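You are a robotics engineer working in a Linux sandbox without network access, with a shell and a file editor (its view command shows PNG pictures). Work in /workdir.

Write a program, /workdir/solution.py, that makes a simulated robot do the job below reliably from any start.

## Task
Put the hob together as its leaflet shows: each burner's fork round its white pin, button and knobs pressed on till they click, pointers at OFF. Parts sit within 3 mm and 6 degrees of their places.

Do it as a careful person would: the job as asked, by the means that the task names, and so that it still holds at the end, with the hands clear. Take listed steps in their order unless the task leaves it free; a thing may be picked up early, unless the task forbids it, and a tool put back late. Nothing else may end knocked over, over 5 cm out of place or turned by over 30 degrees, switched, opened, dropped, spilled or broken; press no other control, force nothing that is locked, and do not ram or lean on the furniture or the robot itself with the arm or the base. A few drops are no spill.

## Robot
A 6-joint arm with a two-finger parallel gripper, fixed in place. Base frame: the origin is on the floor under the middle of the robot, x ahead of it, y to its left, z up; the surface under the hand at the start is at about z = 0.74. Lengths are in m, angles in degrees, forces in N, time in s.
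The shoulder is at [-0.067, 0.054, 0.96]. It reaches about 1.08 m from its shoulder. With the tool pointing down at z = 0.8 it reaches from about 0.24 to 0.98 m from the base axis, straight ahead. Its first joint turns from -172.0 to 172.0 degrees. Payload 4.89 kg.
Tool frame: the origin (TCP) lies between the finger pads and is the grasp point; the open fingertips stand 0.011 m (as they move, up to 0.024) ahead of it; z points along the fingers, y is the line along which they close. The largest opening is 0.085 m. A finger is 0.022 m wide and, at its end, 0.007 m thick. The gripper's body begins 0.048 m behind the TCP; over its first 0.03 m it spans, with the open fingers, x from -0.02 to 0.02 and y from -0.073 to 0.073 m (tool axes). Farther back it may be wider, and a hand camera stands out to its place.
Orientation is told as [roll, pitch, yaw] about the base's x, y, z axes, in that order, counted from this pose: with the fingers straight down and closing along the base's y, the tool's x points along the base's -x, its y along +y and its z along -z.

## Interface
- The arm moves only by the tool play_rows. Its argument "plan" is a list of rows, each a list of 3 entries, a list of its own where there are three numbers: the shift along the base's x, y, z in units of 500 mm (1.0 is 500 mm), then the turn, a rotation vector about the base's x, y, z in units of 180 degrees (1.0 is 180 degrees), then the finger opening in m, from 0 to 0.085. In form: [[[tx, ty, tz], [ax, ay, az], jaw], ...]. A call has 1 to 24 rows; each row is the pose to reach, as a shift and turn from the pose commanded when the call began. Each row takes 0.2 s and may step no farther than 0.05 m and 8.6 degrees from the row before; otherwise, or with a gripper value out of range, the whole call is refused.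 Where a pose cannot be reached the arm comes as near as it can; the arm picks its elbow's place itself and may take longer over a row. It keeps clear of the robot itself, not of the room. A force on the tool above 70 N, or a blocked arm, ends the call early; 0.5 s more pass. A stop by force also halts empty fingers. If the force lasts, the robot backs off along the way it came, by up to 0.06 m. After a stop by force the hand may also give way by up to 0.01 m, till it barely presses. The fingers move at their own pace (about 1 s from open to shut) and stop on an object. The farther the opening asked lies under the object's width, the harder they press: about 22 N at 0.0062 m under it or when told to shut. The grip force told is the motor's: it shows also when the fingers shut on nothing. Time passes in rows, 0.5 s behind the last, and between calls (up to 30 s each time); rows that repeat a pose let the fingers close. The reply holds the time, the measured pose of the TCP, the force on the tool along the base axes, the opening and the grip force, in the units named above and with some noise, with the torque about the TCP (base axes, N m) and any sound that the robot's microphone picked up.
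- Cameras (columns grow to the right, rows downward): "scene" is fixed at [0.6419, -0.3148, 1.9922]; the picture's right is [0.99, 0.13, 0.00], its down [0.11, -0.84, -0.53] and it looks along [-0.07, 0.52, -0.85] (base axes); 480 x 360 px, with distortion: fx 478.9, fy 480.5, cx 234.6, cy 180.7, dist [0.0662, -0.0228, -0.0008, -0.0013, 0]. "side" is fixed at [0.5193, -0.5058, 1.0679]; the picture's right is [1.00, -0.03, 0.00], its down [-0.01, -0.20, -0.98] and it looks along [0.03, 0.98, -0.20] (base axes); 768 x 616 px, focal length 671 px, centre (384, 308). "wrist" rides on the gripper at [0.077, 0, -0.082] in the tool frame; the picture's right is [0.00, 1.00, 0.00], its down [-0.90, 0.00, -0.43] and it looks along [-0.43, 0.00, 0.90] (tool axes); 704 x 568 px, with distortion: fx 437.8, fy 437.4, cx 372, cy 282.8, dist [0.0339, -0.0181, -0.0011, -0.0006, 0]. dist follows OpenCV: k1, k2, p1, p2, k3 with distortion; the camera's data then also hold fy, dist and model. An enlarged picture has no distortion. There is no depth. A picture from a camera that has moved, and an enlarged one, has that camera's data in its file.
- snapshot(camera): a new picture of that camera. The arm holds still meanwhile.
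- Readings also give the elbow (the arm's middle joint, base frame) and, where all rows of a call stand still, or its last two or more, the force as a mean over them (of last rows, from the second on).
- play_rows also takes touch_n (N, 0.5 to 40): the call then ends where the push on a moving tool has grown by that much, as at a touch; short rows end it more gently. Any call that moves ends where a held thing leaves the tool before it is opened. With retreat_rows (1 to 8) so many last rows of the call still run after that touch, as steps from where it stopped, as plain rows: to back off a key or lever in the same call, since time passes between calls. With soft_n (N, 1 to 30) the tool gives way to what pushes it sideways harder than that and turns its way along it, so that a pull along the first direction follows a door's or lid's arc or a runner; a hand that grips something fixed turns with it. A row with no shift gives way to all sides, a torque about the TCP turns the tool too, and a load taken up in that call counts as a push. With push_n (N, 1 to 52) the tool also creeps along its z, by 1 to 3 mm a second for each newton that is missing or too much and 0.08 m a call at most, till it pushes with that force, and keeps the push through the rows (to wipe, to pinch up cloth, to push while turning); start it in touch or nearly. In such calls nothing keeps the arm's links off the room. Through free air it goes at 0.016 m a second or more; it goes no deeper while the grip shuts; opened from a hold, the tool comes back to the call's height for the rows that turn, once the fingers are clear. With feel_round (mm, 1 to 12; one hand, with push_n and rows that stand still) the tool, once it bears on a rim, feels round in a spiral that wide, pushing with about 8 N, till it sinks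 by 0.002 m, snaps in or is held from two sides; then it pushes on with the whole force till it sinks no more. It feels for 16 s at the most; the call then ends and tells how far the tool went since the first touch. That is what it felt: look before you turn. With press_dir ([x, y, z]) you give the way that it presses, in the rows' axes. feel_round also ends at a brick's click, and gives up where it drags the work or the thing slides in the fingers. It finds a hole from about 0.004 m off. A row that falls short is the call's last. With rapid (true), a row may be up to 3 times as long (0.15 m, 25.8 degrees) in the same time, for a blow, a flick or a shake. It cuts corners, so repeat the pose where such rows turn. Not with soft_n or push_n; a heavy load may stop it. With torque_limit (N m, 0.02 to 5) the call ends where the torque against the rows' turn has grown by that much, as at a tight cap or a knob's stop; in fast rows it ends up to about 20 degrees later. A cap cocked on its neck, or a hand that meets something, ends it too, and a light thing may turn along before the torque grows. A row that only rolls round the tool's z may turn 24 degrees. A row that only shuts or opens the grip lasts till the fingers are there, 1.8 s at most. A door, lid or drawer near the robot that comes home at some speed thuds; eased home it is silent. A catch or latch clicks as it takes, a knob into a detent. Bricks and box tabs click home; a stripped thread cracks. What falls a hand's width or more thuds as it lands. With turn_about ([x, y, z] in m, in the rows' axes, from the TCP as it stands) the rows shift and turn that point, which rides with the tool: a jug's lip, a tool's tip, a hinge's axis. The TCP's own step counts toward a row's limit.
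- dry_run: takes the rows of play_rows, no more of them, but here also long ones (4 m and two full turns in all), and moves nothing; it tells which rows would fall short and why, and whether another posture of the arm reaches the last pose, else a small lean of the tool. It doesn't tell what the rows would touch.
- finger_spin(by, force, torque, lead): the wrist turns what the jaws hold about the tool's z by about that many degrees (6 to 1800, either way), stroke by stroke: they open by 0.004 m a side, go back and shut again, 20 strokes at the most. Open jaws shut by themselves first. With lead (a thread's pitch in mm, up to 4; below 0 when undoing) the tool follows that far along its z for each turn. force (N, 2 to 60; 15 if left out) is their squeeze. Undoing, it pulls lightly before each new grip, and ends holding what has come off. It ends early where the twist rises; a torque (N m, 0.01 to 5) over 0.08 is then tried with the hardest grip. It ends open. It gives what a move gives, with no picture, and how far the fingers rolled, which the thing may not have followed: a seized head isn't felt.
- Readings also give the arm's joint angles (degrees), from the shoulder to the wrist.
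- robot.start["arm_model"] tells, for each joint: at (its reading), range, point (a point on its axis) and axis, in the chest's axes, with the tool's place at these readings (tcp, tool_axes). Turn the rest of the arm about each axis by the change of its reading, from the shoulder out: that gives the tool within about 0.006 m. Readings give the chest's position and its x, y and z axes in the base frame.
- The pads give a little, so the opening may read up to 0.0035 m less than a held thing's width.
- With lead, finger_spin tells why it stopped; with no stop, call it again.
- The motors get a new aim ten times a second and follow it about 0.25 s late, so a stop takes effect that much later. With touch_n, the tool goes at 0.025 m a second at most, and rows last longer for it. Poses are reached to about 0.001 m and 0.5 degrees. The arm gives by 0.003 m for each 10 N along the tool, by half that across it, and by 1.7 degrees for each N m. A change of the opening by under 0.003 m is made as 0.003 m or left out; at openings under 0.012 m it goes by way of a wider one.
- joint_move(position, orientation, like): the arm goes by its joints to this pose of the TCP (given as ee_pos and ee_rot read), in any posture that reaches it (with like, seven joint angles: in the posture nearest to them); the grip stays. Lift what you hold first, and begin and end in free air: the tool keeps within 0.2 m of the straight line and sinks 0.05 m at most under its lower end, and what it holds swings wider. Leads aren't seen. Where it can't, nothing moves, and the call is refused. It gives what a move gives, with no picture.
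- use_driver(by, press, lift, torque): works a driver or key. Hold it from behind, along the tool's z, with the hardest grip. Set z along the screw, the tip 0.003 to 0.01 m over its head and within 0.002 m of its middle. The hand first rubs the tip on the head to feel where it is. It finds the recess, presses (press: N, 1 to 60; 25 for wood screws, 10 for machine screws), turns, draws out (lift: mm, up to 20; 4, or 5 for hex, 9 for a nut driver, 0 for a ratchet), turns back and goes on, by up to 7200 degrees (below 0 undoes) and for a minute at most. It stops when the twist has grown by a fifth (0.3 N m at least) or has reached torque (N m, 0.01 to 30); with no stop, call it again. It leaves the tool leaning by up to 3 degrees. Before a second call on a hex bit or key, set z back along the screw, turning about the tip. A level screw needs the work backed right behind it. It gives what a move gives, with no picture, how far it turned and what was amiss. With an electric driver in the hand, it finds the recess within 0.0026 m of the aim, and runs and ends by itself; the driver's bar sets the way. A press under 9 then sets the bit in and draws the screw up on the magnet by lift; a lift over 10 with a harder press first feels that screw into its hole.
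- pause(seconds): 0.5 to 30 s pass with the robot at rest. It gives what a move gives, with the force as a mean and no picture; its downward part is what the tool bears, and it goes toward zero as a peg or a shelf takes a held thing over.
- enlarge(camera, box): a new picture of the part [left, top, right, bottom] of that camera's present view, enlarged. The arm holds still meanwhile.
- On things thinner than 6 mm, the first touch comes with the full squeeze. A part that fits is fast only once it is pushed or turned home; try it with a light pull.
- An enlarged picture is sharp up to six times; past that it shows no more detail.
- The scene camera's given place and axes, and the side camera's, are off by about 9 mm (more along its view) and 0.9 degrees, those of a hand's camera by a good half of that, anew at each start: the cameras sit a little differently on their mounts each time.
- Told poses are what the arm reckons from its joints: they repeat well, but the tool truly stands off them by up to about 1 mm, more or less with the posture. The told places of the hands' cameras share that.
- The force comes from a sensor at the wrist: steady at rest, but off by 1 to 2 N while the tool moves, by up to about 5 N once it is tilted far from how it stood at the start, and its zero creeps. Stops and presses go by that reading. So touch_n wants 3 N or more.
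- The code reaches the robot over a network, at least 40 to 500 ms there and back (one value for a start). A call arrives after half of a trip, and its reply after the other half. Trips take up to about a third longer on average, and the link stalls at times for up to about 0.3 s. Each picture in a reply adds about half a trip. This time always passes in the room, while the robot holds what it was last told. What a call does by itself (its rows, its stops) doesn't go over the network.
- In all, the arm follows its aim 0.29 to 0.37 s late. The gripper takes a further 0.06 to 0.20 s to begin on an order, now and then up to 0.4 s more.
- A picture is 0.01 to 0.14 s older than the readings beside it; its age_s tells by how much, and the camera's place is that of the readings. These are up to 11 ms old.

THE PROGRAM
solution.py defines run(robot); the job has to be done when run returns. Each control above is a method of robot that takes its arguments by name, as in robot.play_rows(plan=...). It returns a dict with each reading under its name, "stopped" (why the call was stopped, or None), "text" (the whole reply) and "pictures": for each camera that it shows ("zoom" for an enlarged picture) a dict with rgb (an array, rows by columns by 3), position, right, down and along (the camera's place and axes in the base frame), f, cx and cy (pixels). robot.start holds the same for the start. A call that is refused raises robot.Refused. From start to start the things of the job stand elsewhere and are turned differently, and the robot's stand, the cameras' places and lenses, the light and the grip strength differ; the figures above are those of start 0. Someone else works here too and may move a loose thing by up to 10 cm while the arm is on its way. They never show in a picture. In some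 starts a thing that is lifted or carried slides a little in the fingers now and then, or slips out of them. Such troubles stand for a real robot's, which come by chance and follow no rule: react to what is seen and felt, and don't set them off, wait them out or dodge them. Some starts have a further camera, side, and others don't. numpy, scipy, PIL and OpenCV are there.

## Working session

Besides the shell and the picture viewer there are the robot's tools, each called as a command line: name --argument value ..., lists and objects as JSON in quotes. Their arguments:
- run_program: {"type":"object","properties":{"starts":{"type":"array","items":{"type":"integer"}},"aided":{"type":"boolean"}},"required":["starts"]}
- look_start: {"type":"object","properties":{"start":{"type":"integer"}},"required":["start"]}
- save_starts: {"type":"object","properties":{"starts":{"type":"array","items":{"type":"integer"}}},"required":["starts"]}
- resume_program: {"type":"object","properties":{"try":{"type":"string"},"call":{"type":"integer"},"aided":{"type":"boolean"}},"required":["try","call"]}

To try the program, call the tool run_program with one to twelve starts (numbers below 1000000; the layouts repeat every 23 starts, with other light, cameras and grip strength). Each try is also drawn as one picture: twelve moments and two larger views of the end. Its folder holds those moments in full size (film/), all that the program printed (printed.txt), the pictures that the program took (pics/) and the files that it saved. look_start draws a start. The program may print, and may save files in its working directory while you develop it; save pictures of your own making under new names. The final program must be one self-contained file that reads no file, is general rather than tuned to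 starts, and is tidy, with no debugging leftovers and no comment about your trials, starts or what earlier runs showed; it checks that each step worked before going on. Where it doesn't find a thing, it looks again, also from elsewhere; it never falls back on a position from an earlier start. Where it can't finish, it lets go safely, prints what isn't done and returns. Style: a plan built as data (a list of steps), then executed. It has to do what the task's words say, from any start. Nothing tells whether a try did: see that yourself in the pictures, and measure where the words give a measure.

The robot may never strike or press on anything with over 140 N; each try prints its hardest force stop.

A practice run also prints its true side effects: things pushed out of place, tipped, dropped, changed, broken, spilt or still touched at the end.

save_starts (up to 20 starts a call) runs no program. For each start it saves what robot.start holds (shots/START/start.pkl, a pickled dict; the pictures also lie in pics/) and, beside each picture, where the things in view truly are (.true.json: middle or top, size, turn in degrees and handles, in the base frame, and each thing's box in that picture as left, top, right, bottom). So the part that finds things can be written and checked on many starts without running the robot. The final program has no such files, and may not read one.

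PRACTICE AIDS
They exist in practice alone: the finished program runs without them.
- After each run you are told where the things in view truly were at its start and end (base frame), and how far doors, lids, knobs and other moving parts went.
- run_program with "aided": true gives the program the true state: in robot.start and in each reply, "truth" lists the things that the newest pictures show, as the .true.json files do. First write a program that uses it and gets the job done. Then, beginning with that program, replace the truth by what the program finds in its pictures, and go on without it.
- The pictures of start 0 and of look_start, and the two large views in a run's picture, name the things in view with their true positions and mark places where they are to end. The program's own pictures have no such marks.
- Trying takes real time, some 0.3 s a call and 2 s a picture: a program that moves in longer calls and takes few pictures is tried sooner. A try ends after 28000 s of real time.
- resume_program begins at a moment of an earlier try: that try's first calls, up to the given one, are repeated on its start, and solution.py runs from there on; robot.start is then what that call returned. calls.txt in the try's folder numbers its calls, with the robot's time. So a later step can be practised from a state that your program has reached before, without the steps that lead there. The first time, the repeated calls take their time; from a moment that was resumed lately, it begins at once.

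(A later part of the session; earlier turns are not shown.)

```bash
cd /workdir; ls; ls dev; wc -l dev/*.py; cat dev/build.sh; cat dev/p1_geom.py dev/p2_models.py
```

```text
__pycache__
dev
pics
runs
shots
solution.py
start0
all.py
ba2.py
ba_hob.py
base.py
build.sh
col.py
dev_tail.py
e1.py
e2.py
e3.py
e4.py
hobfit.py
kin.py
mont.py
p1_geom.py
p2_models.py
p3_vision.py
p4_find.py
p5_arm.py
p6_scene.py
p7_job.py
shapefit.py
sol.py
t.py
t_off.py
vis0.py
x3.npy
  1244 dev/all.py
    81 dev/ba2.py
    39 dev/ba_hob.py
    37 dev/base.py
    15 dev/col.py
    43 dev/dev_tail.py
    15 dev/e1.py
    19 dev/e2.py
    23 dev/e3.py
    34 dev/e4.py
    39 dev/hobfit.py
    23 dev/kin.py
     8 dev/mont.py
    93 dev/p1_geom.py
   180 dev/p2_models.py
   174 dev/p3_vision.py
   133 dev/p4_find.py
   212 dev/p5_arm.py
   104 dev/p6_scene.py
   348 dev/p7_job.py
    82 dev/shapefit.py
  1287 dev/sol.py
     5 dev/t.py
    25 dev/t_off.py
    44 dev/vis0.py
  4307 total
#!/bin/bash
cd /workdir
cat dev/p1_geom.py dev/p2_models.py dev/p3_vision.py dev/p4_find.py dev/p5_arm.py dev/p6_scene.py dev/p7_job.py > dev/all.py
if [ "$1" = final ]; then grep -v '# DEV$' dev/all.py > solution.py; else cat dev/all.py dev/dev_tail.py > solution.py; fi
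cat dev/all.py dev/dev_tail.py > dev/sol.py
python3 -m py_compile solution.py
"""Assemble the tabletop hob as its leaflet shows.

Order: burner bases, flame rings, caps, igniter button, knobs, pan supports.
Every pose is measured by fitting a shape model to the edges in the wrist
camera's pictures; that camera is calibrated on the hob at the start.
Lengths are in metres, angles in degrees unless a rotation vector is meant.
"""
from dataclasses import dataclass, field

import cv2
import numpy as np
from scipy.optimize import least_squares
from scipy.spatial.transform import Rotation

MM = 0.001
UP = np.array([0.0, 0.0, 1.0])


# ---------------------------------------------------------------- geometry

def frame(position=(0, 0, 0), rotation=np.eye(3)):
    pose = np.eye(4)
    pose[:3, :3], pose[:3, 3] = rotation, position
    return pose


def turn(axis, degrees):
    return Rotation.from_euler(axis, degrees, degrees=True).as_matrix()


def upright(position, yaw=0.0):
    return frame(position, turn("z", yaw))


def twist(six):
    return frame(six[:3], Rotation.from_rotvec(six[3:]).as_matrix())


def apply(pose, points):
    return np.asarray(points, float) @ pose[:3, :3].T + pose[:3, 3]


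def raised(pose, height):
    return frame(UP * height) @ pose


def inverse(pose):
    return np.linalg.inv(pose)


def wrap(angle, period=360.0):
    return (angle + period / 2) % period - period / 2


def heading(vector):
    return float(np.degrees(np.arctan2(vector[1], vector[0])))


def direction(angle):
    return turn("z", angle)[:, 0]


def lean(pose):
    return float(np.degrees(np.arccos(np.clip(pose[2, 2], -1, 1))))


def flat_distance(a, b):
    return float(np.hypot(*(a[:2, 3] - b[:2, 3])))


def circle(radius, z, centre=(0, 0), count=48):
    a = np.arange(count) * 2 * np.pi / count
    return np.c_[centre[0] + radius * np.cos(a), centre[1] + radius * np.sin(a), np.full(count, z)]


def lathe(profile, centre=(0, 0), count=48):
    return np.vstack([circle(r, z, centre, count) for r, z in profile])


def box(xs, ys, zs):
    return np.array([(x, y, z) for x in xs for y in ys for z in zs], float)


def line_marks(corners, per_side=1):
    """Points and tangents along a closed outline that runs anticlockwise."""
    corners = np.asarray(corners, float)
    sides = np.roll(corners, -1, axis=0) - corners
    shares = (np.arange(per_side) + 1.0) / (per_side + 1) if per_side > 1 else [0.0]
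    points = np.vstack([corners + s * sides for s in shares])
    if per_side == 1:
        sides = sides + np.roll(sides, 1, axis=0)
    return points, np.tile(sides, (len(shares), 1))


# ------------------------------------------------- shapes (written in mm)

# Colour steps met when an edge is crossed outwards, as weights of red, green and blue.
DARK_INSIDE = (0, 1, 0)
LIGHT_INSIDE = (0, -1, 0)
RED_INSIDE = (-0.6, 1, 0)
BRASS_INSIDE = (-0.5, 0, 1)
ANY_CHANGE = (0, 0, 0)


class Shape:
    """Convex solids, whose joint outline is looked for, and marks drawn on them."""

    def __init__(self, solids, step=None, marks=(), spacing=1.5):
        self.solids = [s * MM for s in solids]
        self.outlined = step is not None
        self.step = step
        self.marks = [(points * MM, tangents * MM, kind) for (points, tangents), kind in marks]
        self.spacing = spacing * MM


@dataclass(eq=False)
class Kind:
    """A kind of part. Its origin is the middle of its underside; x is its fork, pointer or arm."""
    name: str
    family: str
    shape: Shape
    hub: Shape              # the round portion alone
    radius: float
    height: float
    colour: str
    patch: tuple            # height, then the rings that show the colour and those that don't
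    width: float            # between the fingers
    band: tuple             # the fingertips' lowest height, and the height at which they bear
    period: float = 0.0     # the turn after which it looks the same; 0 if round
    probes: tuple = None    # points that tell its turn: inside, beside, colour weights
    grip_radius: float = 0.0

    def __post_init__(self):
        self.radius, self.height, self.width = self.radius * MM, self.height * MM, self.width * MM
        self.band, self.grip_radius = tuple(z * MM for z in self.band), self.grip_radius * MM


def burner_base(name, r):
    body = [lathe([(r, 9), (r, 21.5)]), lathe([(r - 10.3, 0), (r - 10.3, 9)], count=24)]
    rims = [(line_marks(circle(r, 21.5, count=64)), ANY_CHANGE), (line_marks(circle(8, 16.7, count=32)), DARK_INSIDE)]
    prongs = []
    for a, b in ((3.85, 7), (-7, -3.85)):
        points, tangents = line_marks([(r + 5, a, 16.5), (r + 13.7, a, 16.5), (r + 13.7, b, 16.5), (r + 5, b, 16.5)], 5)
        keep = points[:, 0] > r + 5.1
        prongs.append(((points[keep], tangents[keep]), ANY_CHANGE))
    fork = box((r - 2, r + 14), (-7, 7), (9, 16.5))
    along = (r + 7, r + 9, r + 11, r + 13)
    probes = box(along, (-5.4, 5.4), (16.5,)), box(along, (-10.5, 0, 10.5), (16.5,)), (1, -0.6, 0)
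    return Kind(name, "base", Shape(body + [fork], None, rims + prongs), Shape(body, None, rims), r, 21.5,
                "dark", (17, [(0, 7)], [(10, 16)]), 2 * r, (11, 16.5), 360, probes)


def flame_ring(name, r):
    shape = Shape([lathe([(r, 4.75), (r, 16)])], BRASS_INSIDE)
    return Kind(name, "ring", shape, shape, r, 16, "brass", (12, [(0, r - 2)], [(r + 3, r + 7)]), 2 * r, (6.3, 11))


def burner_cap(name, r):
    shape = Shape([lathe([(r, 4), (r, 11.4), (0.7 * r, 12.5), (0.3 * r, 13.3)])], DARK_INSIDE)
    return Kind(name, "cap", shape, shape, r, 13.5, "dark", (9, [(r - 12, r - 1)], [(r + 3, r + 8)]), 2 * r, (3, 7.7))


def igniter_button():
    shape = Shape([lathe([(10, 0), (10, 15), (8, 17)], count=32)], RED_INSIDE, spacing=1.0)
    return Kind("igniter button", "button", shape, shape, 10, 17, "red", (9, [(0, 9)], [(15, 20)]), 20, (4, 9.5))


def hob_knob():
    disc = lathe([(17.55, 0), (17.55, 10.4), (16, 12)])
    bar = np.vstack([box((-15.5 + a, 15.5 - a), (-5.9 + b, 5.9 - b), (12, 27.4 - c))
                     for a, b, c in ((0, 1.5, 1.5), (1.5, 0, 1.5), (1.5, 1.5, 0), (0.65, 0.65, 0.65))])
    pointer = line_marks([(14, 0, 27.4), (0.9, 3.8, 27.4), (0.9, -3.8, 27.4)], 8)
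    probes = box((3, 5, 7, 9), (-1, 1), (27.4,)), box((-9, -5, -2), (-2, 2), (27.4,)), (0, 1, 0)
    return Kind("knob", "knob", Shape([disc, bar], DARK_INSIDE, [(pointer, LIGHT_INSIDE)]),
                Shape([disc], DARK_INSIDE), 17.5, 27.4, "dark", (8, [(0, 16)], [(23, 29)]), 12, (13, 20), 360, probes)


def pan_support():
    count = 36
    rims = lathe([(66, 9.7), (66, 19.7), (74.2, 9.7), (74.2, 19.7)], count=count).reshape(4, count, 3)
    ring = [np.vstack([rims[:, k], rims[:, (k + 1) % count]]) for k in range(count)]
    arm = [box((26.3, 74.2), (-2.7, 2.7), (44.3, 52.3)), box((65.8, 74.2), (-2.7, 2.7), (19.7, 52.3)),
           lathe([(3.2, 0), (4.2, 1), (4.2, 9.7)], (70, 0), 12)]
    quarters = [turn("z", 90 * k).T for k in range(4)]
    along = np.arange(30, 62, 4)
    probes = (np.vstack([box(along, (0,), (48,)) @ q for q in quarters]),
              np.vstack([box(along, (-12, 12), (48,)) @ q for q in quarters]), (0, -1, 0))
    shape = Shape(ring + [solid @ q for q in quarters for solid in arm], DARK_INSIDE, spacing=3.5)
    return Kind("pan support", "support", shape, Shape(ring, DARK_INSIDE, spacing=3.5), 74.2, 52.3, "dark",
                (15, [(67, 73)], [(54, 60), (81, 86)]), 6, (34, 48.3), 90, probes, grip_radius=41)


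SMALL_BASE, LARGE_BASE = burner_base("small burner base", 23), burner_base("large burner base", 29)
SMALL_RING, LARGE_RING = flame_ring("small flame ring", 22), flame_ring("large flame ring", 28)
SMALL_CAP, LARGE_CAP = burner_cap("small burner cap", 23), burner_cap("large burner cap", 29)
BUTTON, KNOB, SUPPORT = igniter_button(), hob_knob(), pan_support()
KINDS = (SMALL_BASE, LARGE_BASE, SMALL_RING, LARGE_RING, SMALL_CAP, LARGE_CAP, BUTTON, KNOB, SUPPORT)

# The hob's origin is on its top, midway between the burners; y points to the pins and to OFF.
TABLE_Z = 0.74
HOB_HEIGHT = 0.055
HOB_X, HOB_Y = (-180, 180), (-155, 85)
SMALL, LARGE, CONTROLS = -88, 88, -123
DISCS = ((SMALL, 49), (LARGE, 55))
SOCKETS = [(x + a, b) for x in (SMALL, LARGE) for a in (-49.5, 49.5) for b in (-49.5, 49.5)]
POSTS = ([((SMALL, 0), 25, 11.5), ((LARGE, 0), 31, 11.5), ((SMALL, 32), 2.5, 31), ((LARGE, 38), 2.5, 31),
          ((SMALL, CONTROLS), 3, 10), ((0, CONTROLS), 4, 9), ((LARGE, CONTROLS), 3, 10)]
         + [(at, 9.5, 4.6) for at in SOCKETS])
HOB = Shape([lathe([(9.5, 0), (9.05, 4.55)], at, 24) for at in SOCKETS], DARK_INSIDE,
            [(line_marks(circle(r, 0, (x, 0), 72)), DARK_INSIDE) for x, r in DISCS], spacing=3.0)
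HOB_BODY = box(HOB_X, HOB_Y, (-HOB_HEIGHT / MM, 0)) * MM

FULLY_OPEN = 0.085


def fingertip(opening):
    """How far the fingertips stand ahead of the TCP; they swing on a link."""
    return np.sqrt(0.057 ** 2 - (opening / 2 - 0.006) ** 2) - 0.0329


def gripper_solids(opening, margin=0.0):
    """Pads, fingers, knuckles and body, in the tool frame."""
    tip, inner, m = fingertip(opening) / MM + margin, opening / 2 / MM, margin
    solids = [box((-20, 20), (-40, 40), (-48, -90))]
    for side in (1, -1):
        pad = box((-11 - m, 11 + m), (inner - m, inner + 7.5 + m), (tip, tip - 38))
        finger = box((-8 - m, 8 + m), (inner, inner + 12.5 + m), (tip - 6, tip - 42))
        knuckle = np.vstack([box((-15 - m, 15 + m), (inner - m, inner + 14), (tip - 37,)),
                             box((-15 - m, 15 + m), (inner + 31 + m,), (tip - 43,)),
                             box((-20, 20), (6, 64 + inner / 4), (-70,))])
        solids += [solid * (1, side, 1) for solid in (pad, finger, knuckle)]
    return [solid * MM for solid in solids]


def gripper_points(opening):
    """Points all over the gripper and its camera, for clearance checks."""
    solids = gripper_solids(opening) + [box((70, 110), (-18, 18), (-70, -110)) * MM, box((-56,), (-18, 18), (-72,)) * MM]
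    shares = np.linspace(0, 1, 5)[:, None, None]
    points = []
    for solid in solids:
        first, second = np.triu_indices(len(solid), 1)
        points.append((solid[first] * shares + solid[second] * (1 - shares)).reshape(-1, 3))
    return np.unique(np.vstack(points).round(4), axis=0)


# -------------------------------------------------------------------- plan

@dataclass(eq=False)
class Step:
    label: str
    kind: Kind
    seat: tuple             # x, y, z (mm) and turn of the part in the hob's frame
    lead_in: float          # mm above the seat at which the part is still free
    clicks: bool = False

    def place(self, hob):
        return hob @ upright(np.array(self.seat[:3]) * MM, self.seat[3])


PLAN = [
    Step("small burner base", SMALL_BASE, (SMALL, 0, 2.5, 90), 20),
    Step("large burner base", LARGE_BASE, (LARGE, 0, 2.5, 90), 20),
    Step("small flame ring", SMALL_RING, (SMALL, 0, 19.3, 0), 5),
    Step("large flame ring", LARGE_RING, (LARGE, 0, 19.3, 0), 5),
    Step("small burner cap", SMALL_CAP, (SMALL, 0, 31.3, 0), 4),
    Step("large burner cap", LARGE_CAP, (LARGE, 0, 31.3, 0), 4),
    Step("igniter button", BUTTON, (0, CONTROLS, 1, 0), 8, clicks=True),
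    Step("left knob", KNOB, (SMALL, CONTROLS, 1, 90), 9, clicks=True),
    Step("right knob", KNOB, (LARGE, CONTROLS, 1, 90), 9, clicks=True),
    Step("pan support of the small burner", SUPPORT, (SMALL, 0, 0, 45), 5),
    Step("pan support of the large burner", SUPPORT, (LARGE, 0, 0, 45), 5),
]
```

```bash
cd /workdir; cat dev/p3_vision.py dev/p4_find.py
```

```text
# ------------------------------------------------------------------ vision

class View:
    """One picture with its camera; `pose` has the columns right, down, along."""

    def __init__(self, picture):
        self.rgb = picture["rgb"].astype(np.float32)
        self.focal = np.array([picture["f"], picture.get("fy", picture["f"])], float)
        self.centre = np.array([picture["cx"], picture["cy"]], float)
        self.dist = np.array(picture.get("dist", np.zeros(5)), float)
        axes = np.array([picture["right"], picture["down"], picture["along"]], float).T
        self.told = frame(picture["position"], Rotation.from_matrix(axes).as_matrix())
        self.pose = self.told
        self.joints = None
        self.hand = None
        self.hidden = np.zeros(self.rgb.shape[:2], np.uint8)

    def project(self, points):
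        q = (np.asarray(points) - self.pose[:3, 3]) @ self.pose[:3, :3]
        depth = np.maximum(q[..., 2], 0.005)
        x, y = q[..., 0] / depth, q[..., 1] / depth
        k1, k2, p1, p2, k3 = self.dist
        r = np.minimum(x * x + y * y, 1.6)
        gain = 1 + r * (k1 + r * (k2 + r * k3))
        bent = np.stack([x * gain + 2 * p1 * x * y + p2 * (r + 2 * x * x),
                         y * gain + 2 * p2 * x * y + p1 * (r + 2 * y * y)], -1)
        return bent * self.focal + self.centre

    def ground(self, pixel, z):
        """The point at height z that a pixel shows."""
        matrix = np.array([[self.focal[0], 0, self.centre[0]], [0, self.focal[1], self.centre[1]], [0, 0, 1]])
        flat = cv2.undistortPoints(np.array(pixel, float).reshape(1, 1, 2), matrix, self.dist).ravel()
        ray = self.pose[:3, :3] @ np.r_[flat, 1]
        return self.pose[:3, 3] + ray * (z - self.pose[2, 3]) / min(ray[2], -0.02)

    def scale(self, point):
        """Pixels per metre at a point."""
        return self.focal[0] / max((point - self.pose[:3, 3]) @ self.pose[:3, 2], 0.02)

    def shows(self, pixels, margin=3):
        rows, cols = self.hidden.shape
        inside = ((pixels >= margin) & (pixels < np.array([cols, rows]) - 1 - margin)).all(-1)
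        return inside & (lookup(self.hidden, pixels) == 0)

    def silhouette(self, solids, pose=np.eye(4)):
        mask = np.zeros(self.hidden.shape, np.uint8)
        for solid in solids:
            fill_hull(mask, self.project(apply(pose, solid)))
        return mask

    def sample(self, pixels, image=None):
        pixels = np.asarray(pixels, np.float32)
        grid = pixels if pixels.ndim == 3 else pixels[None]
        values = cv2.remap(self.rgb if image is None else image, grid[..., 0], grid[..., 1],
                           cv2.INTER_LINEAR, borderMode=cv2.BORDER_REPLICATE)
        return values if pixels.ndim == 3 else values[0]


def lookup(mask, pixels):
    at = np.rint(np.clip(pixels, 0, np.array(mask.shape[::-1]) - 1)).astype(int)
    return mask[at[..., 1], at[..., 0]]


def fill_hull(mask, pixels):
    fixed = np.rint(np.clip(pixels, -4000, 4000) * 16).astype(np.int32)
    cv2.fillConvexPoly(mask, cv2.convexHull(fixed), 1, cv2.LINE_8, 4)


def outline(view, solids, pose, spacing):
    """Model points on the outline of a union of convex solids, with outward normals."""
    mask = view.silhouette(solids, pose)
    points, normals = [], []
    for solid in solids:
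        pixels = view.project(apply(pose, solid))
        hull = cv2.convexHull(np.clip(pixels, -4000, 4000).astype(np.float32), returnPoints=False).ravel()
        following = np.roll(hull, -1)
        sides = pixels[following] - pixels[hull]
        lengths = np.linalg.norm(sides, axis=1) + 1e-9
        ends = np.cumsum(lengths)
        count = int(np.clip(ends[-1] / spacing, 4, 200))
        along = (np.arange(count) + 0.5) * ends[-1] / count
        side = np.minimum(np.searchsorted(ends, along), len(hull) - 1)
        share = (1 - (ends[side] - along) / lengths[side])[:, None]
        points.append(solid[hull[side]] * (1 - share) + solid[following[side]] * share)
        normals.append(np.c_[sides[side, 1], -sides[side, 0]] / lengths[side, None])
    points, normals = np.vstack(points), np.vstack(normals)
    pixels = view.project(apply(pose, points))
    free = (lookup(mask, pixels + 2.0 * normals) == 0) & (lookup(mask, pixels + 4.0 * normals) == 0)
    return points[free], normals[free]


def model_edges(view, shape, pose):
    """Visible model points, their outward normals and the colour step expected across them."""
    groups = []
    if shape.outlined:
        spacing = max(2.0, shape.spacing * view.scale(pose[:3, 3]))
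        groups.append((*outline(view, shape.solids, pose, spacing), shape.step))
    for points, tangents, step in shape.marks:
        along = view.project(apply(pose, points + 0.01 * tangents)) - view.project(apply(pose, points))
        along /= np.linalg.norm(along, axis=1)[:, None] + 1e-12
        groups.append((points, np.c_[-along[:, 1], along[:, 0]], step))
    points = np.vstack([g[0] for g in groups])
    normals = np.vstack([g[1] for g in groups])
    steps = np.vstack([np.tile(g[2], (len(g[0]), 1)) for g in groups])
    seen = view.shows(view.project(apply(pose, points)))
    return points[seen], normals[seen], steps[seen], float(seen.mean()) if len(seen) else 0.0


def find_edges(view, pixels, normals, steps, reach):
    """The strongest colour step within `reach` pixels along each normal, and its strength.

    A step of all zeros stands for a change of colour of any kind."""
    offsets = np.arange(-np.ceil(reach) - 1.5, np.ceil(reach) + 1.6, 0.5)
    across = np.c_[-normals[:, 1], normals[:, 0]]
    line = pixels[:, None] + offsets[None, :, None] * normals[:, None]
    profile = sum(view.sample(line + k * across[:, None]) for k in (-1, 0, 1)) / 3
    change = profile[:, 4:] - profile[:, :-4]
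    offsets = offsets[2:-2]
    strength = np.where(steps.any(1)[:, None], np.einsum("nkc,nc->nk", change, steps),
                        np.linalg.norm(change, axis=2) / 1.5)
    peak = (strength[:, 1:-1] >= strength[:, :-2]) & (strength[:, 1:-1] >= strength[:, 2:])
    merit = peak * np.maximum(strength[:, 1:-1], 0) * np.exp(-0.7 * (offsets[1:-1] / reach) ** 2)
    best, row = merit.argmax(1) + 1, np.arange(len(pixels))
    a, b, c = strength[row, best - 1], strength[row, best], strength[row, best + 1]
    offset = offsets[best] + 0.25 * np.clip((a - c) / np.minimum(a - 2 * b + c, -1e-6), -1, 1)
    return pixels + offset[:, None] * normals, np.where(merit.max(1) > 0, b, 0.0)


@dataclass
class Fit:
    pose: np.ndarray
    score: float = 0.0
    seen: float = 0.0
    edges: tuple = None


MIN_EDGE = 5.0


def fit_shape(view, shape, guess, slack, reaches=(4, 2.5, 1.2, 0.7)):
    """Refine a pose from the picture's edges.

    `slack` holds the spread allowed along and about the shape's own axes (mm, degrees);
    `reaches` are the search distances in mm. The score is the share of edges that agree."""
    spread = np.r_[np.array(slack[:3]) * MM, np.radians(slack[3:])]
    x = np.zeros(6)
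    pose, scale = guess, view.scale(guess[:3, 3])
    for reach in (*reaches, reaches[-1]):
        points, normals, steps, seen = model_edges(view, shape, pose)
        if len(points) < 12:
            return Fit(pose)
        reach = max(reach * MM * scale, 1.5)
        found, strength = find_edges(view, view.project(apply(pose, points)), normals, steps, reach)
        good = strength > MIN_EDGE
        if good.sum() < 10:
            return Fit(pose, 0.0, seen)
        points, normals, found = points[good], normals[good], found[good]
        trust = np.sqrt(np.clip(strength[good] / np.median(strength[good]), 0.1, 1.0))

        def misses(y):
            return ((view.project(apply(guess @ twist(y * spread), points)) - found) * normals).sum(1)

        noise = max(0.35, reach / 4)
        for _ in range(5):
            miss = misses(x)
            slopes = np.stack([(misses(x + 1e-3 * e) - miss) / 1e-3 for e in np.eye(6)], 1)
            weight = (trust / noise) ** 2 / (1 + (miss / noise) ** 2) ** 1.5 / 3
            normal = slopes.T @ (slopes * weight[:, None]) + np.eye(6)
            x = x - np.linalg.solve(normal, slopes.T @ (weight * miss) + x)
        pose = guess @ twist(x * spread)
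    agree = np.abs(misses(x)) < max(0.8, 0.35 * MM * scale)
    return Fit(pose, float(agree.sum() / len(good)), seen, (points[agree], normals[agree], found[agree]))


def top_view(view, centre, half, pitch, image=None):
    """The picture laid flat on the level of `centre`; also where it is valid, and each cell's place."""
    steps = np.arange(-half, half + pitch / 2, pitch)
    x, y = np.meshgrid(steps, steps)
    places = np.stack([x, y, 0 * x], -1) + centre
    pixels = view.project(places)
    ahead = (places - view.pose[:3, 3]) @ view.pose[:3, 2] > 0.03
    return view.sample(pixels, image), view.shows(pixels) & ahead, places


def hob_template(yaw, pitch):
    """Brightness of the hob's top and of the table round it, centred on the hob's origin."""
    steps = np.arange(-0.21, 0.21 + pitch / 2, pitch) / MM
    x, y = np.moveaxis(np.stack(np.meshgrid(steps, steps), -1) @ turn("z", yaw)[:2, :2], -1, 0)
    shade = np.where((abs(x) < HOB_X[1]) & (y > HOB_Y[0]) & (y < HOB_Y[1]), 1.0, 0.55)
    for at, r in DISCS:
        shade[np.hypot(x - at, y) < r] = 0.2
    for at in SOCKETS:
        shade[np.hypot(x - at[0], y - at[1]) < 9.5] = 0.2
    return cv2.GaussianBlur(shade.astype(np.float32), (0, 0), 1.0)


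def spot_hob(view, centre, half, pitch):
    """The likeliest pose of the hob within `half` of a point, and how well it matches."""
    red = np.ascontiguousarray(view.rgb[..., 0])
    flat, valid, places = top_view(view, np.r_[centre[:2], TABLE_Z + HOB_HEIGHT], half + 0.21, pitch, red)
    if valid.sum() < 100:
        return None, 0.0
    flat[~valid] = np.median(flat[valid])
    flat += np.random.default_rng(0).normal(0, 3, flat.shape).astype(np.float32)

    def match(yaw):
        template = hob_template(yaw, pitch)
        _, score, _, (col, row) = cv2.minMaxLoc(cv2.matchTemplate(flat, template, cv2.TM_CCOEFF_NORMED))
        middle = (len(template) - 1) // 2
        return score, yaw, tuple(places[row + middle, col + middle])

    rough = max(match(yaw) for yaw in range(0, 360, 6))[1]
    score, yaw, at = max(match(rough + d) for d in range(-4, 5))
    return upright(at, yaw), score


def colour_masks(view):
    """Where the picture is dark, brass, red or table, judged against the table's own brightness."""
    rgb = cv2.GaussianBlur(view.rgb, (0, 0), 0.8) + 2
    r, g, b = np.moveaxis(rgb, -1, 0)
    table = (r < 0.96 * g) & (b < 0.92 * g) & (b > 0.45 * g) & (g > 45)
    if table.mean() > 0.02:
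        r, b = r * 0.86 / np.median((r / g)[table]), b * 0.73 / np.median((b / g)[table])
    small = (rgb.shape[1] // 8, rgb.shape[0] // 8)
    light, share = (cv2.GaussianBlur(cv2.resize(a, small, interpolation=cv2.INTER_AREA), (0, 0), 8)
                    for a in (g * table, table.astype(np.float32)))
    usual = np.median(g[table]) if table.mean() > 0.02 else 0.75 * np.percentile(g, 75)
    level = g / cv2.resize((light + 0.02 * usual) / (share + 0.02), rgb.shape[1::-1])
    green = (r < 0.94 * g) & (b > 0.45 * g)
    return {"dark": ((level < 0.62) & ~green & (r < 1.4 * g) & (b > 0.55 * g)) | ((level < 0.24) & (r < 1.8 * g)),
            "brass": (b < 0.52 * g) & (r > 0.95 * g) & (r < 2.1 * g),
            "red": r > 2.1 * g,
            "table": green & (level > 0.24)}


def ring_kernel(rings, pitch, size):
    steps = np.arange(-size, size + 1) * pitch / MM
    radius = np.hypot(*np.meshgrid(steps, steps))
    kernel = sum(((radius >= a) & (radius <= b)).astype(np.float32) for a, b in rings)
    return kernel / kernel.sum()


def patches(view, masks, kind, level, centre, half, least=0.42):
    """Places on a level where the kind's patch of colour shows, best first."""
    pitch = 2 * MM
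    z, inside, outside = kind.patch
    flat, valid, places = top_view(view, np.r_[centre[:2], level + z * MM], half, pitch,
                                   masks[kind.colour].astype(np.float32))
    flat[~valid] = 0.3
    size = int(outside[-1][1] * MM / pitch) + 1
    match = cv2.filter2D(flat, -1, ring_kernel(inside, pitch, size) - ring_kernel(outside, pitch, size))
    peaks = np.argwhere((match >= cv2.dilate(match, np.ones((15, 15), np.uint8))) & (match > least))
    found = []
    for row, col in sorted(peaks, key=lambda at: -match[tuple(at)]):
        at = places[row, col] - UP * z * MM
        if all(np.linalg.norm(at - other) > 0.015 for other in found):
            found.append(at)
    return found[:8]


def find_turn(view, kind, pose):
    """Turn a pose about its own axis to where the fork, pointer or arms show."""
    inside, beside, weights = kind.probes

    def contrast(yaw):
        turned = pose @ upright((0, 0, 0), yaw)
        shades = [view.sample(view.project(apply(turned, points * MM))) @ weights for points in (inside, beside)]
        return shades[0].mean() - shades[1].mean()

    return pose @ upright((0, 0, 0), max(np.arange(0, kind.period, 3), key=contrast))


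FLAT = (6, 6, 0.4, 0.2, 0.2, 8)
FREE = (5, 5, 4, 6, 6, 8)


def fit_part(view, kind, guess, slack=FLAT):
    """Fit a part of unknown turn near a guessed place."""
    fit = fit_shape(view, kind.hub, guess, slack, (5, 3, 1.5))
    if fit.score < 0.25:
        return fit
    start = find_turn(view, kind, fit.pose) if kind.period else fit.pose
    return fit_shape(view, kind.shape, start, slack, (2.5, 1.5, 0.8))


def census(view, level, kinds=KINDS):
    """The parts that lie flat on the table in a picture, as (kind, fit)."""
    masks = colour_masks(view)
    height = view.pose[2, 3] - level
    centre, half = view.ground(view.centre, level), min(1.15 * height + 0.05, 0.6)
    rated = []
    for kind in kinds:
        for at in patches(view, masks, kind, level, centre, half):
            around = view.project(at + circle(kind.radius + 0.012, kind.height / 2))
            shown = view.shows(around)
            if shown.mean() < 0.4 or lookup(masks["table"], around[shown]).mean() < 0.3:
                continue
            fit = fit_part(view, kind, upright(at))
            if fit.score > 0.55 and fit.seen > 0.5:
                rated.append((fit.score + 0.2 * (kind is LARGE_BASE), kind, fit))
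    found = []
    for _, kind, fit in sorted(rated, key=lambda entry: -entry[0]):
        if all(flat_distance(fit.pose, f.pose) > 0.6 * min(kind.radius + k.radius, 0.04) for k, f in found):
            found.append((kind, fit))
    return found
```

```bash
cd /workdir; cat dev/p5_arm.py dev/p6_scene.py
```

```text
# --------------------------------------------------------------------- arm

TOOL_DOWN = np.diag([-1.0, 1.0, -1.0])
JOINTS = [0, 1, 3, 4, 5, 6]


class Trouble(Exception):
    """An attempt went wrong."""


class Dropped(Trouble):
    """The held part has left the fingers."""


def tool_pose(position, yaw, tilt=0.0):
    """Fingers down, camera behind them as seen along `yaw`; `tilt` swings the fingers forward."""
    return frame(position, turn("z", yaw) @ turn("y", -tilt) @ TOOL_DOWN)


def tool_yaw(pose):
    return heading(pose[:3, 1]) - 90


def rotation_vector(matrix):
    return Rotation.from_matrix(matrix).as_rotvec()


class Chain:
    """The arm's kinematics; joint angles are in radians."""

    def __init__(self, start):
        model = start["arm_model"]
        chest = frame(start["chest position"], np.array(start["chest axes"]).T)
        self.at = np.radians(model["at"])[JOINTS]
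        self.limits = np.radians(model["range"])[JOINTS]
        self.points = apply(chest, model["point"])[JOINTS]
        axes = np.array(model["axis"])[JOINTS] @ chest[:3, :3].T
        self.axes = axes / np.linalg.norm(axes, axis=1)[:, None]
        self.tool = chest @ frame(model["tcp"], Rotation.from_matrix(np.array(model["tool_axes"]).T).as_matrix())
        self.foot = self.points[0] * (1, 1, 0)

    def forward(self, joints):
        """The tool's pose, and the point and axis of each joint."""
        moved, points, axes = np.eye(4), [], []
        for point, axis, angle in zip(self.points, self.axes, joints - self.at):
            points.append(moved[:3, :3] @ point + moved[:3, 3])
            axes.append(moved[:3, :3] @ axis)
            rotation = cv2.Rodrigues(axis * angle)[0]
            moved = moved @ frame(point - rotation @ point, rotation)
        return moved @ self.tool, np.array(points), np.array(axes)

    def solve(self, pose, seed=None):
        """Joint angles for a pose, or None if it isn't reached with room to spare."""
        if seed is None:
            bearing = heading(pose[:3, 3] - self.foot) - 10
            seed = np.radians([bearing, 30, 80, 110, 90, wrap(bearing - tool_yaw(pose))])
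        joints = seed.copy()
        for _ in range(30):
            tool, points, axes = self.forward(joints)
            miss = np.r_[pose[:3, 3] - tool[:3, 3], cv2.Rodrigues(pose[:3, :3] @ tool[:3, :3].T)[0].ravel()]
            if np.abs(miss).max() < 1e-4:
                break
            slopes = np.vstack([np.cross(axes, tool[:3, 3] - points).T, axes.T])
            step = np.linalg.solve(slopes.T @ slopes + 1e-5 * np.eye(6), slopes.T @ miss)
            joints = joints + step * min(1.0, 0.35 / np.abs(step).max())
        else:
            return None
        room = np.degrees(np.minimum(joints - self.limits[:, 0], self.limits[:, 1] - joints))
        return joints if room.min() > 2 and room[2] > 8 else None

    def strain(self, pose):
        """How awkward a pose is: 0 is easy, infinity is out of reach."""
        joints = self.solve(pose)
        if joints is None:
            return np.inf
        elbow, wrist = np.degrees(joints[[2, 5]])
        if not 17 < elbow < 145 or abs(wrist) > 167:
            return np.inf
        return max(0.0, 32 - elbow) / 15 + (wrist / 150) ** 2


class Arm:
    """Moves and pictures in the calibrated frame; the robot's own readings are called `told`."""

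    def __init__(self, robot):
        self.robot = robot
        self.chain = Chain(robot.start)
        self.mount, self.offsets = np.zeros(6), np.zeros(6)
        self.jaw = FULLY_OPEN
        self.sounds = ""
        self.read(robot.start)
        self.camera = inverse(self.told) @ View(robot.start["pictures"]["wrist"]).told

    def read(self, reply):
        rotation = Rotation.from_euler("xyz", reply["ee_rot"], degrees=True).as_matrix()
        self.told = frame(reply["ee_pos"], rotation @ TOOL_DOWN)
        self.joints = np.radians(reply["joint angles"])[JOINTS]
        self.opening = reply["gripper_width"]
        self.force = np.array(reply.get("mean force", reply["force"]), float)
        self.sounds += str(reply.get("heard", ""))
        return reply

    def correction(self, joints):
        """What turns a told pose into the true one at these joint angles."""
        return self.chain.forward(joints + self.offsets)[0] @ inverse(self.chain.forward(joints)[0])

    @property
    def pose(self):
        return self.correction(self.joints) @ self.told

    def place_view(self, view):
        view.pose = self.correction(view.joints) @ view.told @ twist(self.mount)

    def look(self):
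        """A wrist picture, with the gripper marked as hiding what is behind it."""
        view = View(self.robot.snapshot(camera="wrist")["pictures"]["wrist"])
        self.told = view.told @ inverse(self.camera)
        view.joints, view.hand = self.joints, self.pose
        self.place_view(view)
        view.hidden = view.silhouette(gripper_solids(self.opening, 1.2), view.hand)
        return view

    def play(self, poses, **options):
        """Go through true poses, a row each. Returns why the arm stopped early, or None."""
        joints, aims = self.joints, []
        for pose in poses:
            solved = self.chain.solve(pose, joints)
            joints = joints if solved is None else solved
            aims.append(inverse(self.correction(joints)) @ pose)
        origin = self.told
        while aims:
            batch, aims = aims[:20], aims[20:]
            rows = [[((aim[:3, 3] - origin[:3, 3]) / 0.5).tolist(),
                     (rotation_vector(aim[:3, :3] @ origin[:3, :3].T) / np.pi).tolist(), float(self.jaw)] for aim in batch]
            reply = self.read(self.robot.play_rows(plan=rows, **options))
            if "left the tool" in reply["text"]:
                raise Dropped("the part left the fingers")
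            if "out of reach" in reply["text"]:
                raise Trouble("the arm fell short")
            if reply["stopped"]:
                return reply["stopped"]
            origin = batch[-1]
        return None

    def path(self, target, speed, bow=0.0):
        """Poses from here to the target, easing in and out; `bow` bends the way towards the robot."""
        start = self.pose
        end_joints = self.chain.solve(target)
        yaws = [tool_yaw(start), tool_yaw(target)]
        for k, joints in enumerate((self.joints, self.joints if end_joints is None else end_joints)):
            about = np.degrees(joints[0] - joints[5])
            yaws[k] = about + wrap(yaws[k] - about)
        leans = [turn("z", -yaw) @ pose[:3, :3] for yaw, pose in zip(yaws, (start, target))]
        swing = rotation_vector(leans[1] @ leans[0].T)
        shift = target[:3, 3] - start[:3, 3]
        rows = max((np.linalg.norm(shift) + 2 * bow) / speed,
                   (abs(yaws[1] - yaws[0]) + np.degrees(np.linalg.norm(swing))) / 7.5)
        count = int(np.ceil(rows)) + (2 if rows > 1.5 else 1)
        pace = np.minimum(np.minimum(np.arange(1, count + 1), np.arange(count, 0, -1)), 3.0)
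        poses = []
        for share in np.cumsum(pace) / pace.sum():
            at = start[:3, 3] + share * shift
            at = at - bow * np.sin(np.pi * share) * direction(heading(at - self.chain.foot))
            rotation = turn("z", yaws[0] + share * (yaws[1] - yaws[0])) @ cv2.Rodrigues(swing * share)[0] @ leans[0]
            poses.append(frame(at, rotation))
        return poses

    def reaches(self, poses):
        joints = self.joints
        for pose in poses:
            joints = self.chain.solve(pose, joints)
            if joints is None:
                return False
        return True

    def move(self, target, speed=0.035):
        """A move through free air."""
        ways = (self.path(target, speed, bow) for bow in (0.0, 0.04, 0.08, 0.14, 0.2))
        poses = next((way for way in ways if self.reaches(way[:-1])), None) or self.path(target, speed)
        if self.play(poses):
            raise Trouble("the arm met something")

    def probe(self, target, force, **options):
        """Go slowly towards the target; True if a touch ended the move."""
        return self.play(self.path(target, 0.005), touch_n=force, **options) is not None

    def set_jaw(self, opening):
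        self.jaw = float(np.clip(opening, 0.0, FULLY_OPEN))
        self.read(self.robot.play_rows(plan=[[[0, 0, 0], [0, 0, 0], self.jaw]] * 2))

    def calibrate(self, sightings, hob):
        """Find the camera's mount, the joints' offsets and the hob's pose from (view, edges) pairs."""
        spread = np.r_[[5 * MM] * 3, np.radians([0.6] * 3), np.radians([0.3] * 5)]

        def adopt(x):
            self.mount, self.offsets = x[:6] * spread[:6], np.r_[x[6:11] * spread[6:], 0.0]
            for view, _ in sightings:
                self.place_view(view)
            return upright(hob[:3, 3] + x[11:14] * MM, heading(hob[:3, 0]) + x[14])

        def misses(x):
            pose = adopt(x)
            pixels = [((view.project(apply(pose, points)) - found) * normals).sum(1)
                      for view, (points, normals, found) in sightings]
            tool = self.chain.forward(sightings[0][0].joints)[0][:3, 3]
            slip = apply(self.correction(sightings[0][0].joints), tool) - tool
            return np.concatenate(pixels + [x[:11], slip / MM, [(pose[2, 3] - TABLE_Z - HOB_HEIGHT) / (2 * MM)]])

        start = np.r_[np.r_[self.mount, self.offsets[:5]] / spread, np.zeros(4)]
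        return adopt(least_squares(misses, start, max_nfev=25).x)


# ------------------------------------------------------------------- scene

@dataclass(eq=False)
class Part:
    kind: Kind
    pose: np.ndarray


@dataclass
class Scene:
    """What is known to stand where."""
    foot: np.ndarray
    hob: np.ndarray = None
    loose: list = field(default_factory=list)
    fitted: list = field(default_factory=list)      # parts with poses in the hob's frame

    @property
    def table(self):
        return self.hob[2, 3] - HOB_HEIGHT

    @property
    def middle(self):
        return apply(self.hob, HOB_BODY.mean(0) * (1, 1, 0))

    @property
    def back(self):
        """The heading, square to the hob, that leads away from the robot to the leaflet."""
        bearing = heading(self.middle - self.foot)
        return bearing + wrap(heading(self.hob[:3, 0]) - bearing, 90)

    def on_hob(self, point, margin=0.0):
        x, y, _ = apply(inverse(self.hob), point) / MM
        return abs(x) < HOB_X[1] + margin / MM and HOB_Y[0] - margin / MM < y < HOB_Y[1] + margin / MM

    def parts(self):
        return self.loose + [Part(part.kind, self.hob @ part.pose) for part in self.fitted]

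    def pillars(self, skip=None):
        """Everything but the hob's body as upright cylinders: x, y, radius, top."""
        rows = [(*apply(self.hob, np.r_[at, 0] * MM)[:2], r * MM, self.hob[2, 3] + h * MM) for at, r, h in POSTS]
        for part in self.parts():
            kind, (x, y, z) = part.kind, part.pose[:3, 3]
            if part is not skip:
                rows.append((x, y, kind.radius, z + kind.height))
                if kind.family == "base":
                    rows.append((*apply(part.pose, (kind.radius + 0.007, 0, 0))[:2], 0.009, z + 0.0165))
        return np.array(rows)

    def ceiling(self):
        """The height above which there is nothing but the leaflet."""
        return self.pillars()[:, 3].max()

    def clearance(self, points, skip=None, seat=None):
        """The least distance of the points from the hob and the parts, but for what carries `seat`."""
        pillars = self.pillars(skip)
        if seat is not None:
            pillars = pillars[np.linalg.norm(pillars[:, :2] - seat[:2, 3], axis=1) > 0.005]
        aside = np.linalg.norm(points[:, None, :2] - pillars[:, :2], axis=2) - pillars[:, 2]
        above = points[:, 2, None] - pillars[:, 3]
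        local = apply(inverse(self.hob), points)
        outside = np.maximum(HOB_BODY.min(0) - local, local - HOB_BODY.max(0))
        return min(np.hypot(np.maximum(aside, 0), np.maximum(above, 0)).min(),
                   np.linalg.norm(np.maximum(outside, 0), axis=1).min())

    def leaflet_clearance(self, points):
        """The least distance from the room behind the hob in which the leaflet leans."""
        table = inverse(upright(self.middle * (1, 1, 0) + UP * self.table, self.back))
        depth, side, height = apply(table, points).T
        foot = apply(table @ self.hob, HOB_BODY)[:, 0].max()
        return np.max([(foot - depth) * 0.92 + height * 0.39, np.abs(side) - 0.27, height - 0.28], axis=0).min()

    def hide(self, view, body=False):
        """Mark what the fitted parts, and the hob's body if asked, cover in a picture."""
        for part in self.fitted:
            view.hidden |= view.silhouette(part.kind.shape.solids, self.hob @ part.pose)
        if body:
            view.hidden |= view.silhouette([HOB_BODY], self.hob)

    def update(self, view):
        """Take the loose parts in a picture into account; those that have gone are forgotten."""
        hidden = view.hidden.copy()
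        self.hide(view, body=True)
        seen = [Part(kind, fit.pose) for kind, fit in census(view, self.table) if not self.on_hob(fit.pose[:3, 3])]
        kept = []
        for part in self.loose:
            rim = view.project(apply(part.pose, circle(part.kind.radius + 0.004, part.kind.height / 2)))
            replaced = any(flat_distance(part.pose, new.pose) < 0.02 for new in seen)
            if not replaced and (view.shows(rim).mean() < 0.9 or self.on_hob(part.pose[:3, 3])):
                kept.append(part)
        view.hidden = hidden
        self.loose = []
        for part in seen + kept:
            if sum(other.kind is part.kind for other in self.loose) < self.expected(part.kind):
                self.loose.append(part)
        return seen

    def expected(self, kind):
        """How many of a kind are still to be fitted."""
        return sum(step.kind is kind for step in PLAN) - sum(part.kind is kind for part in self.fitted)

    def missing(self):
        return [kind for kind in KINDS if sum(part.kind is kind for part in self.loose) < self.expected(kind)]
```

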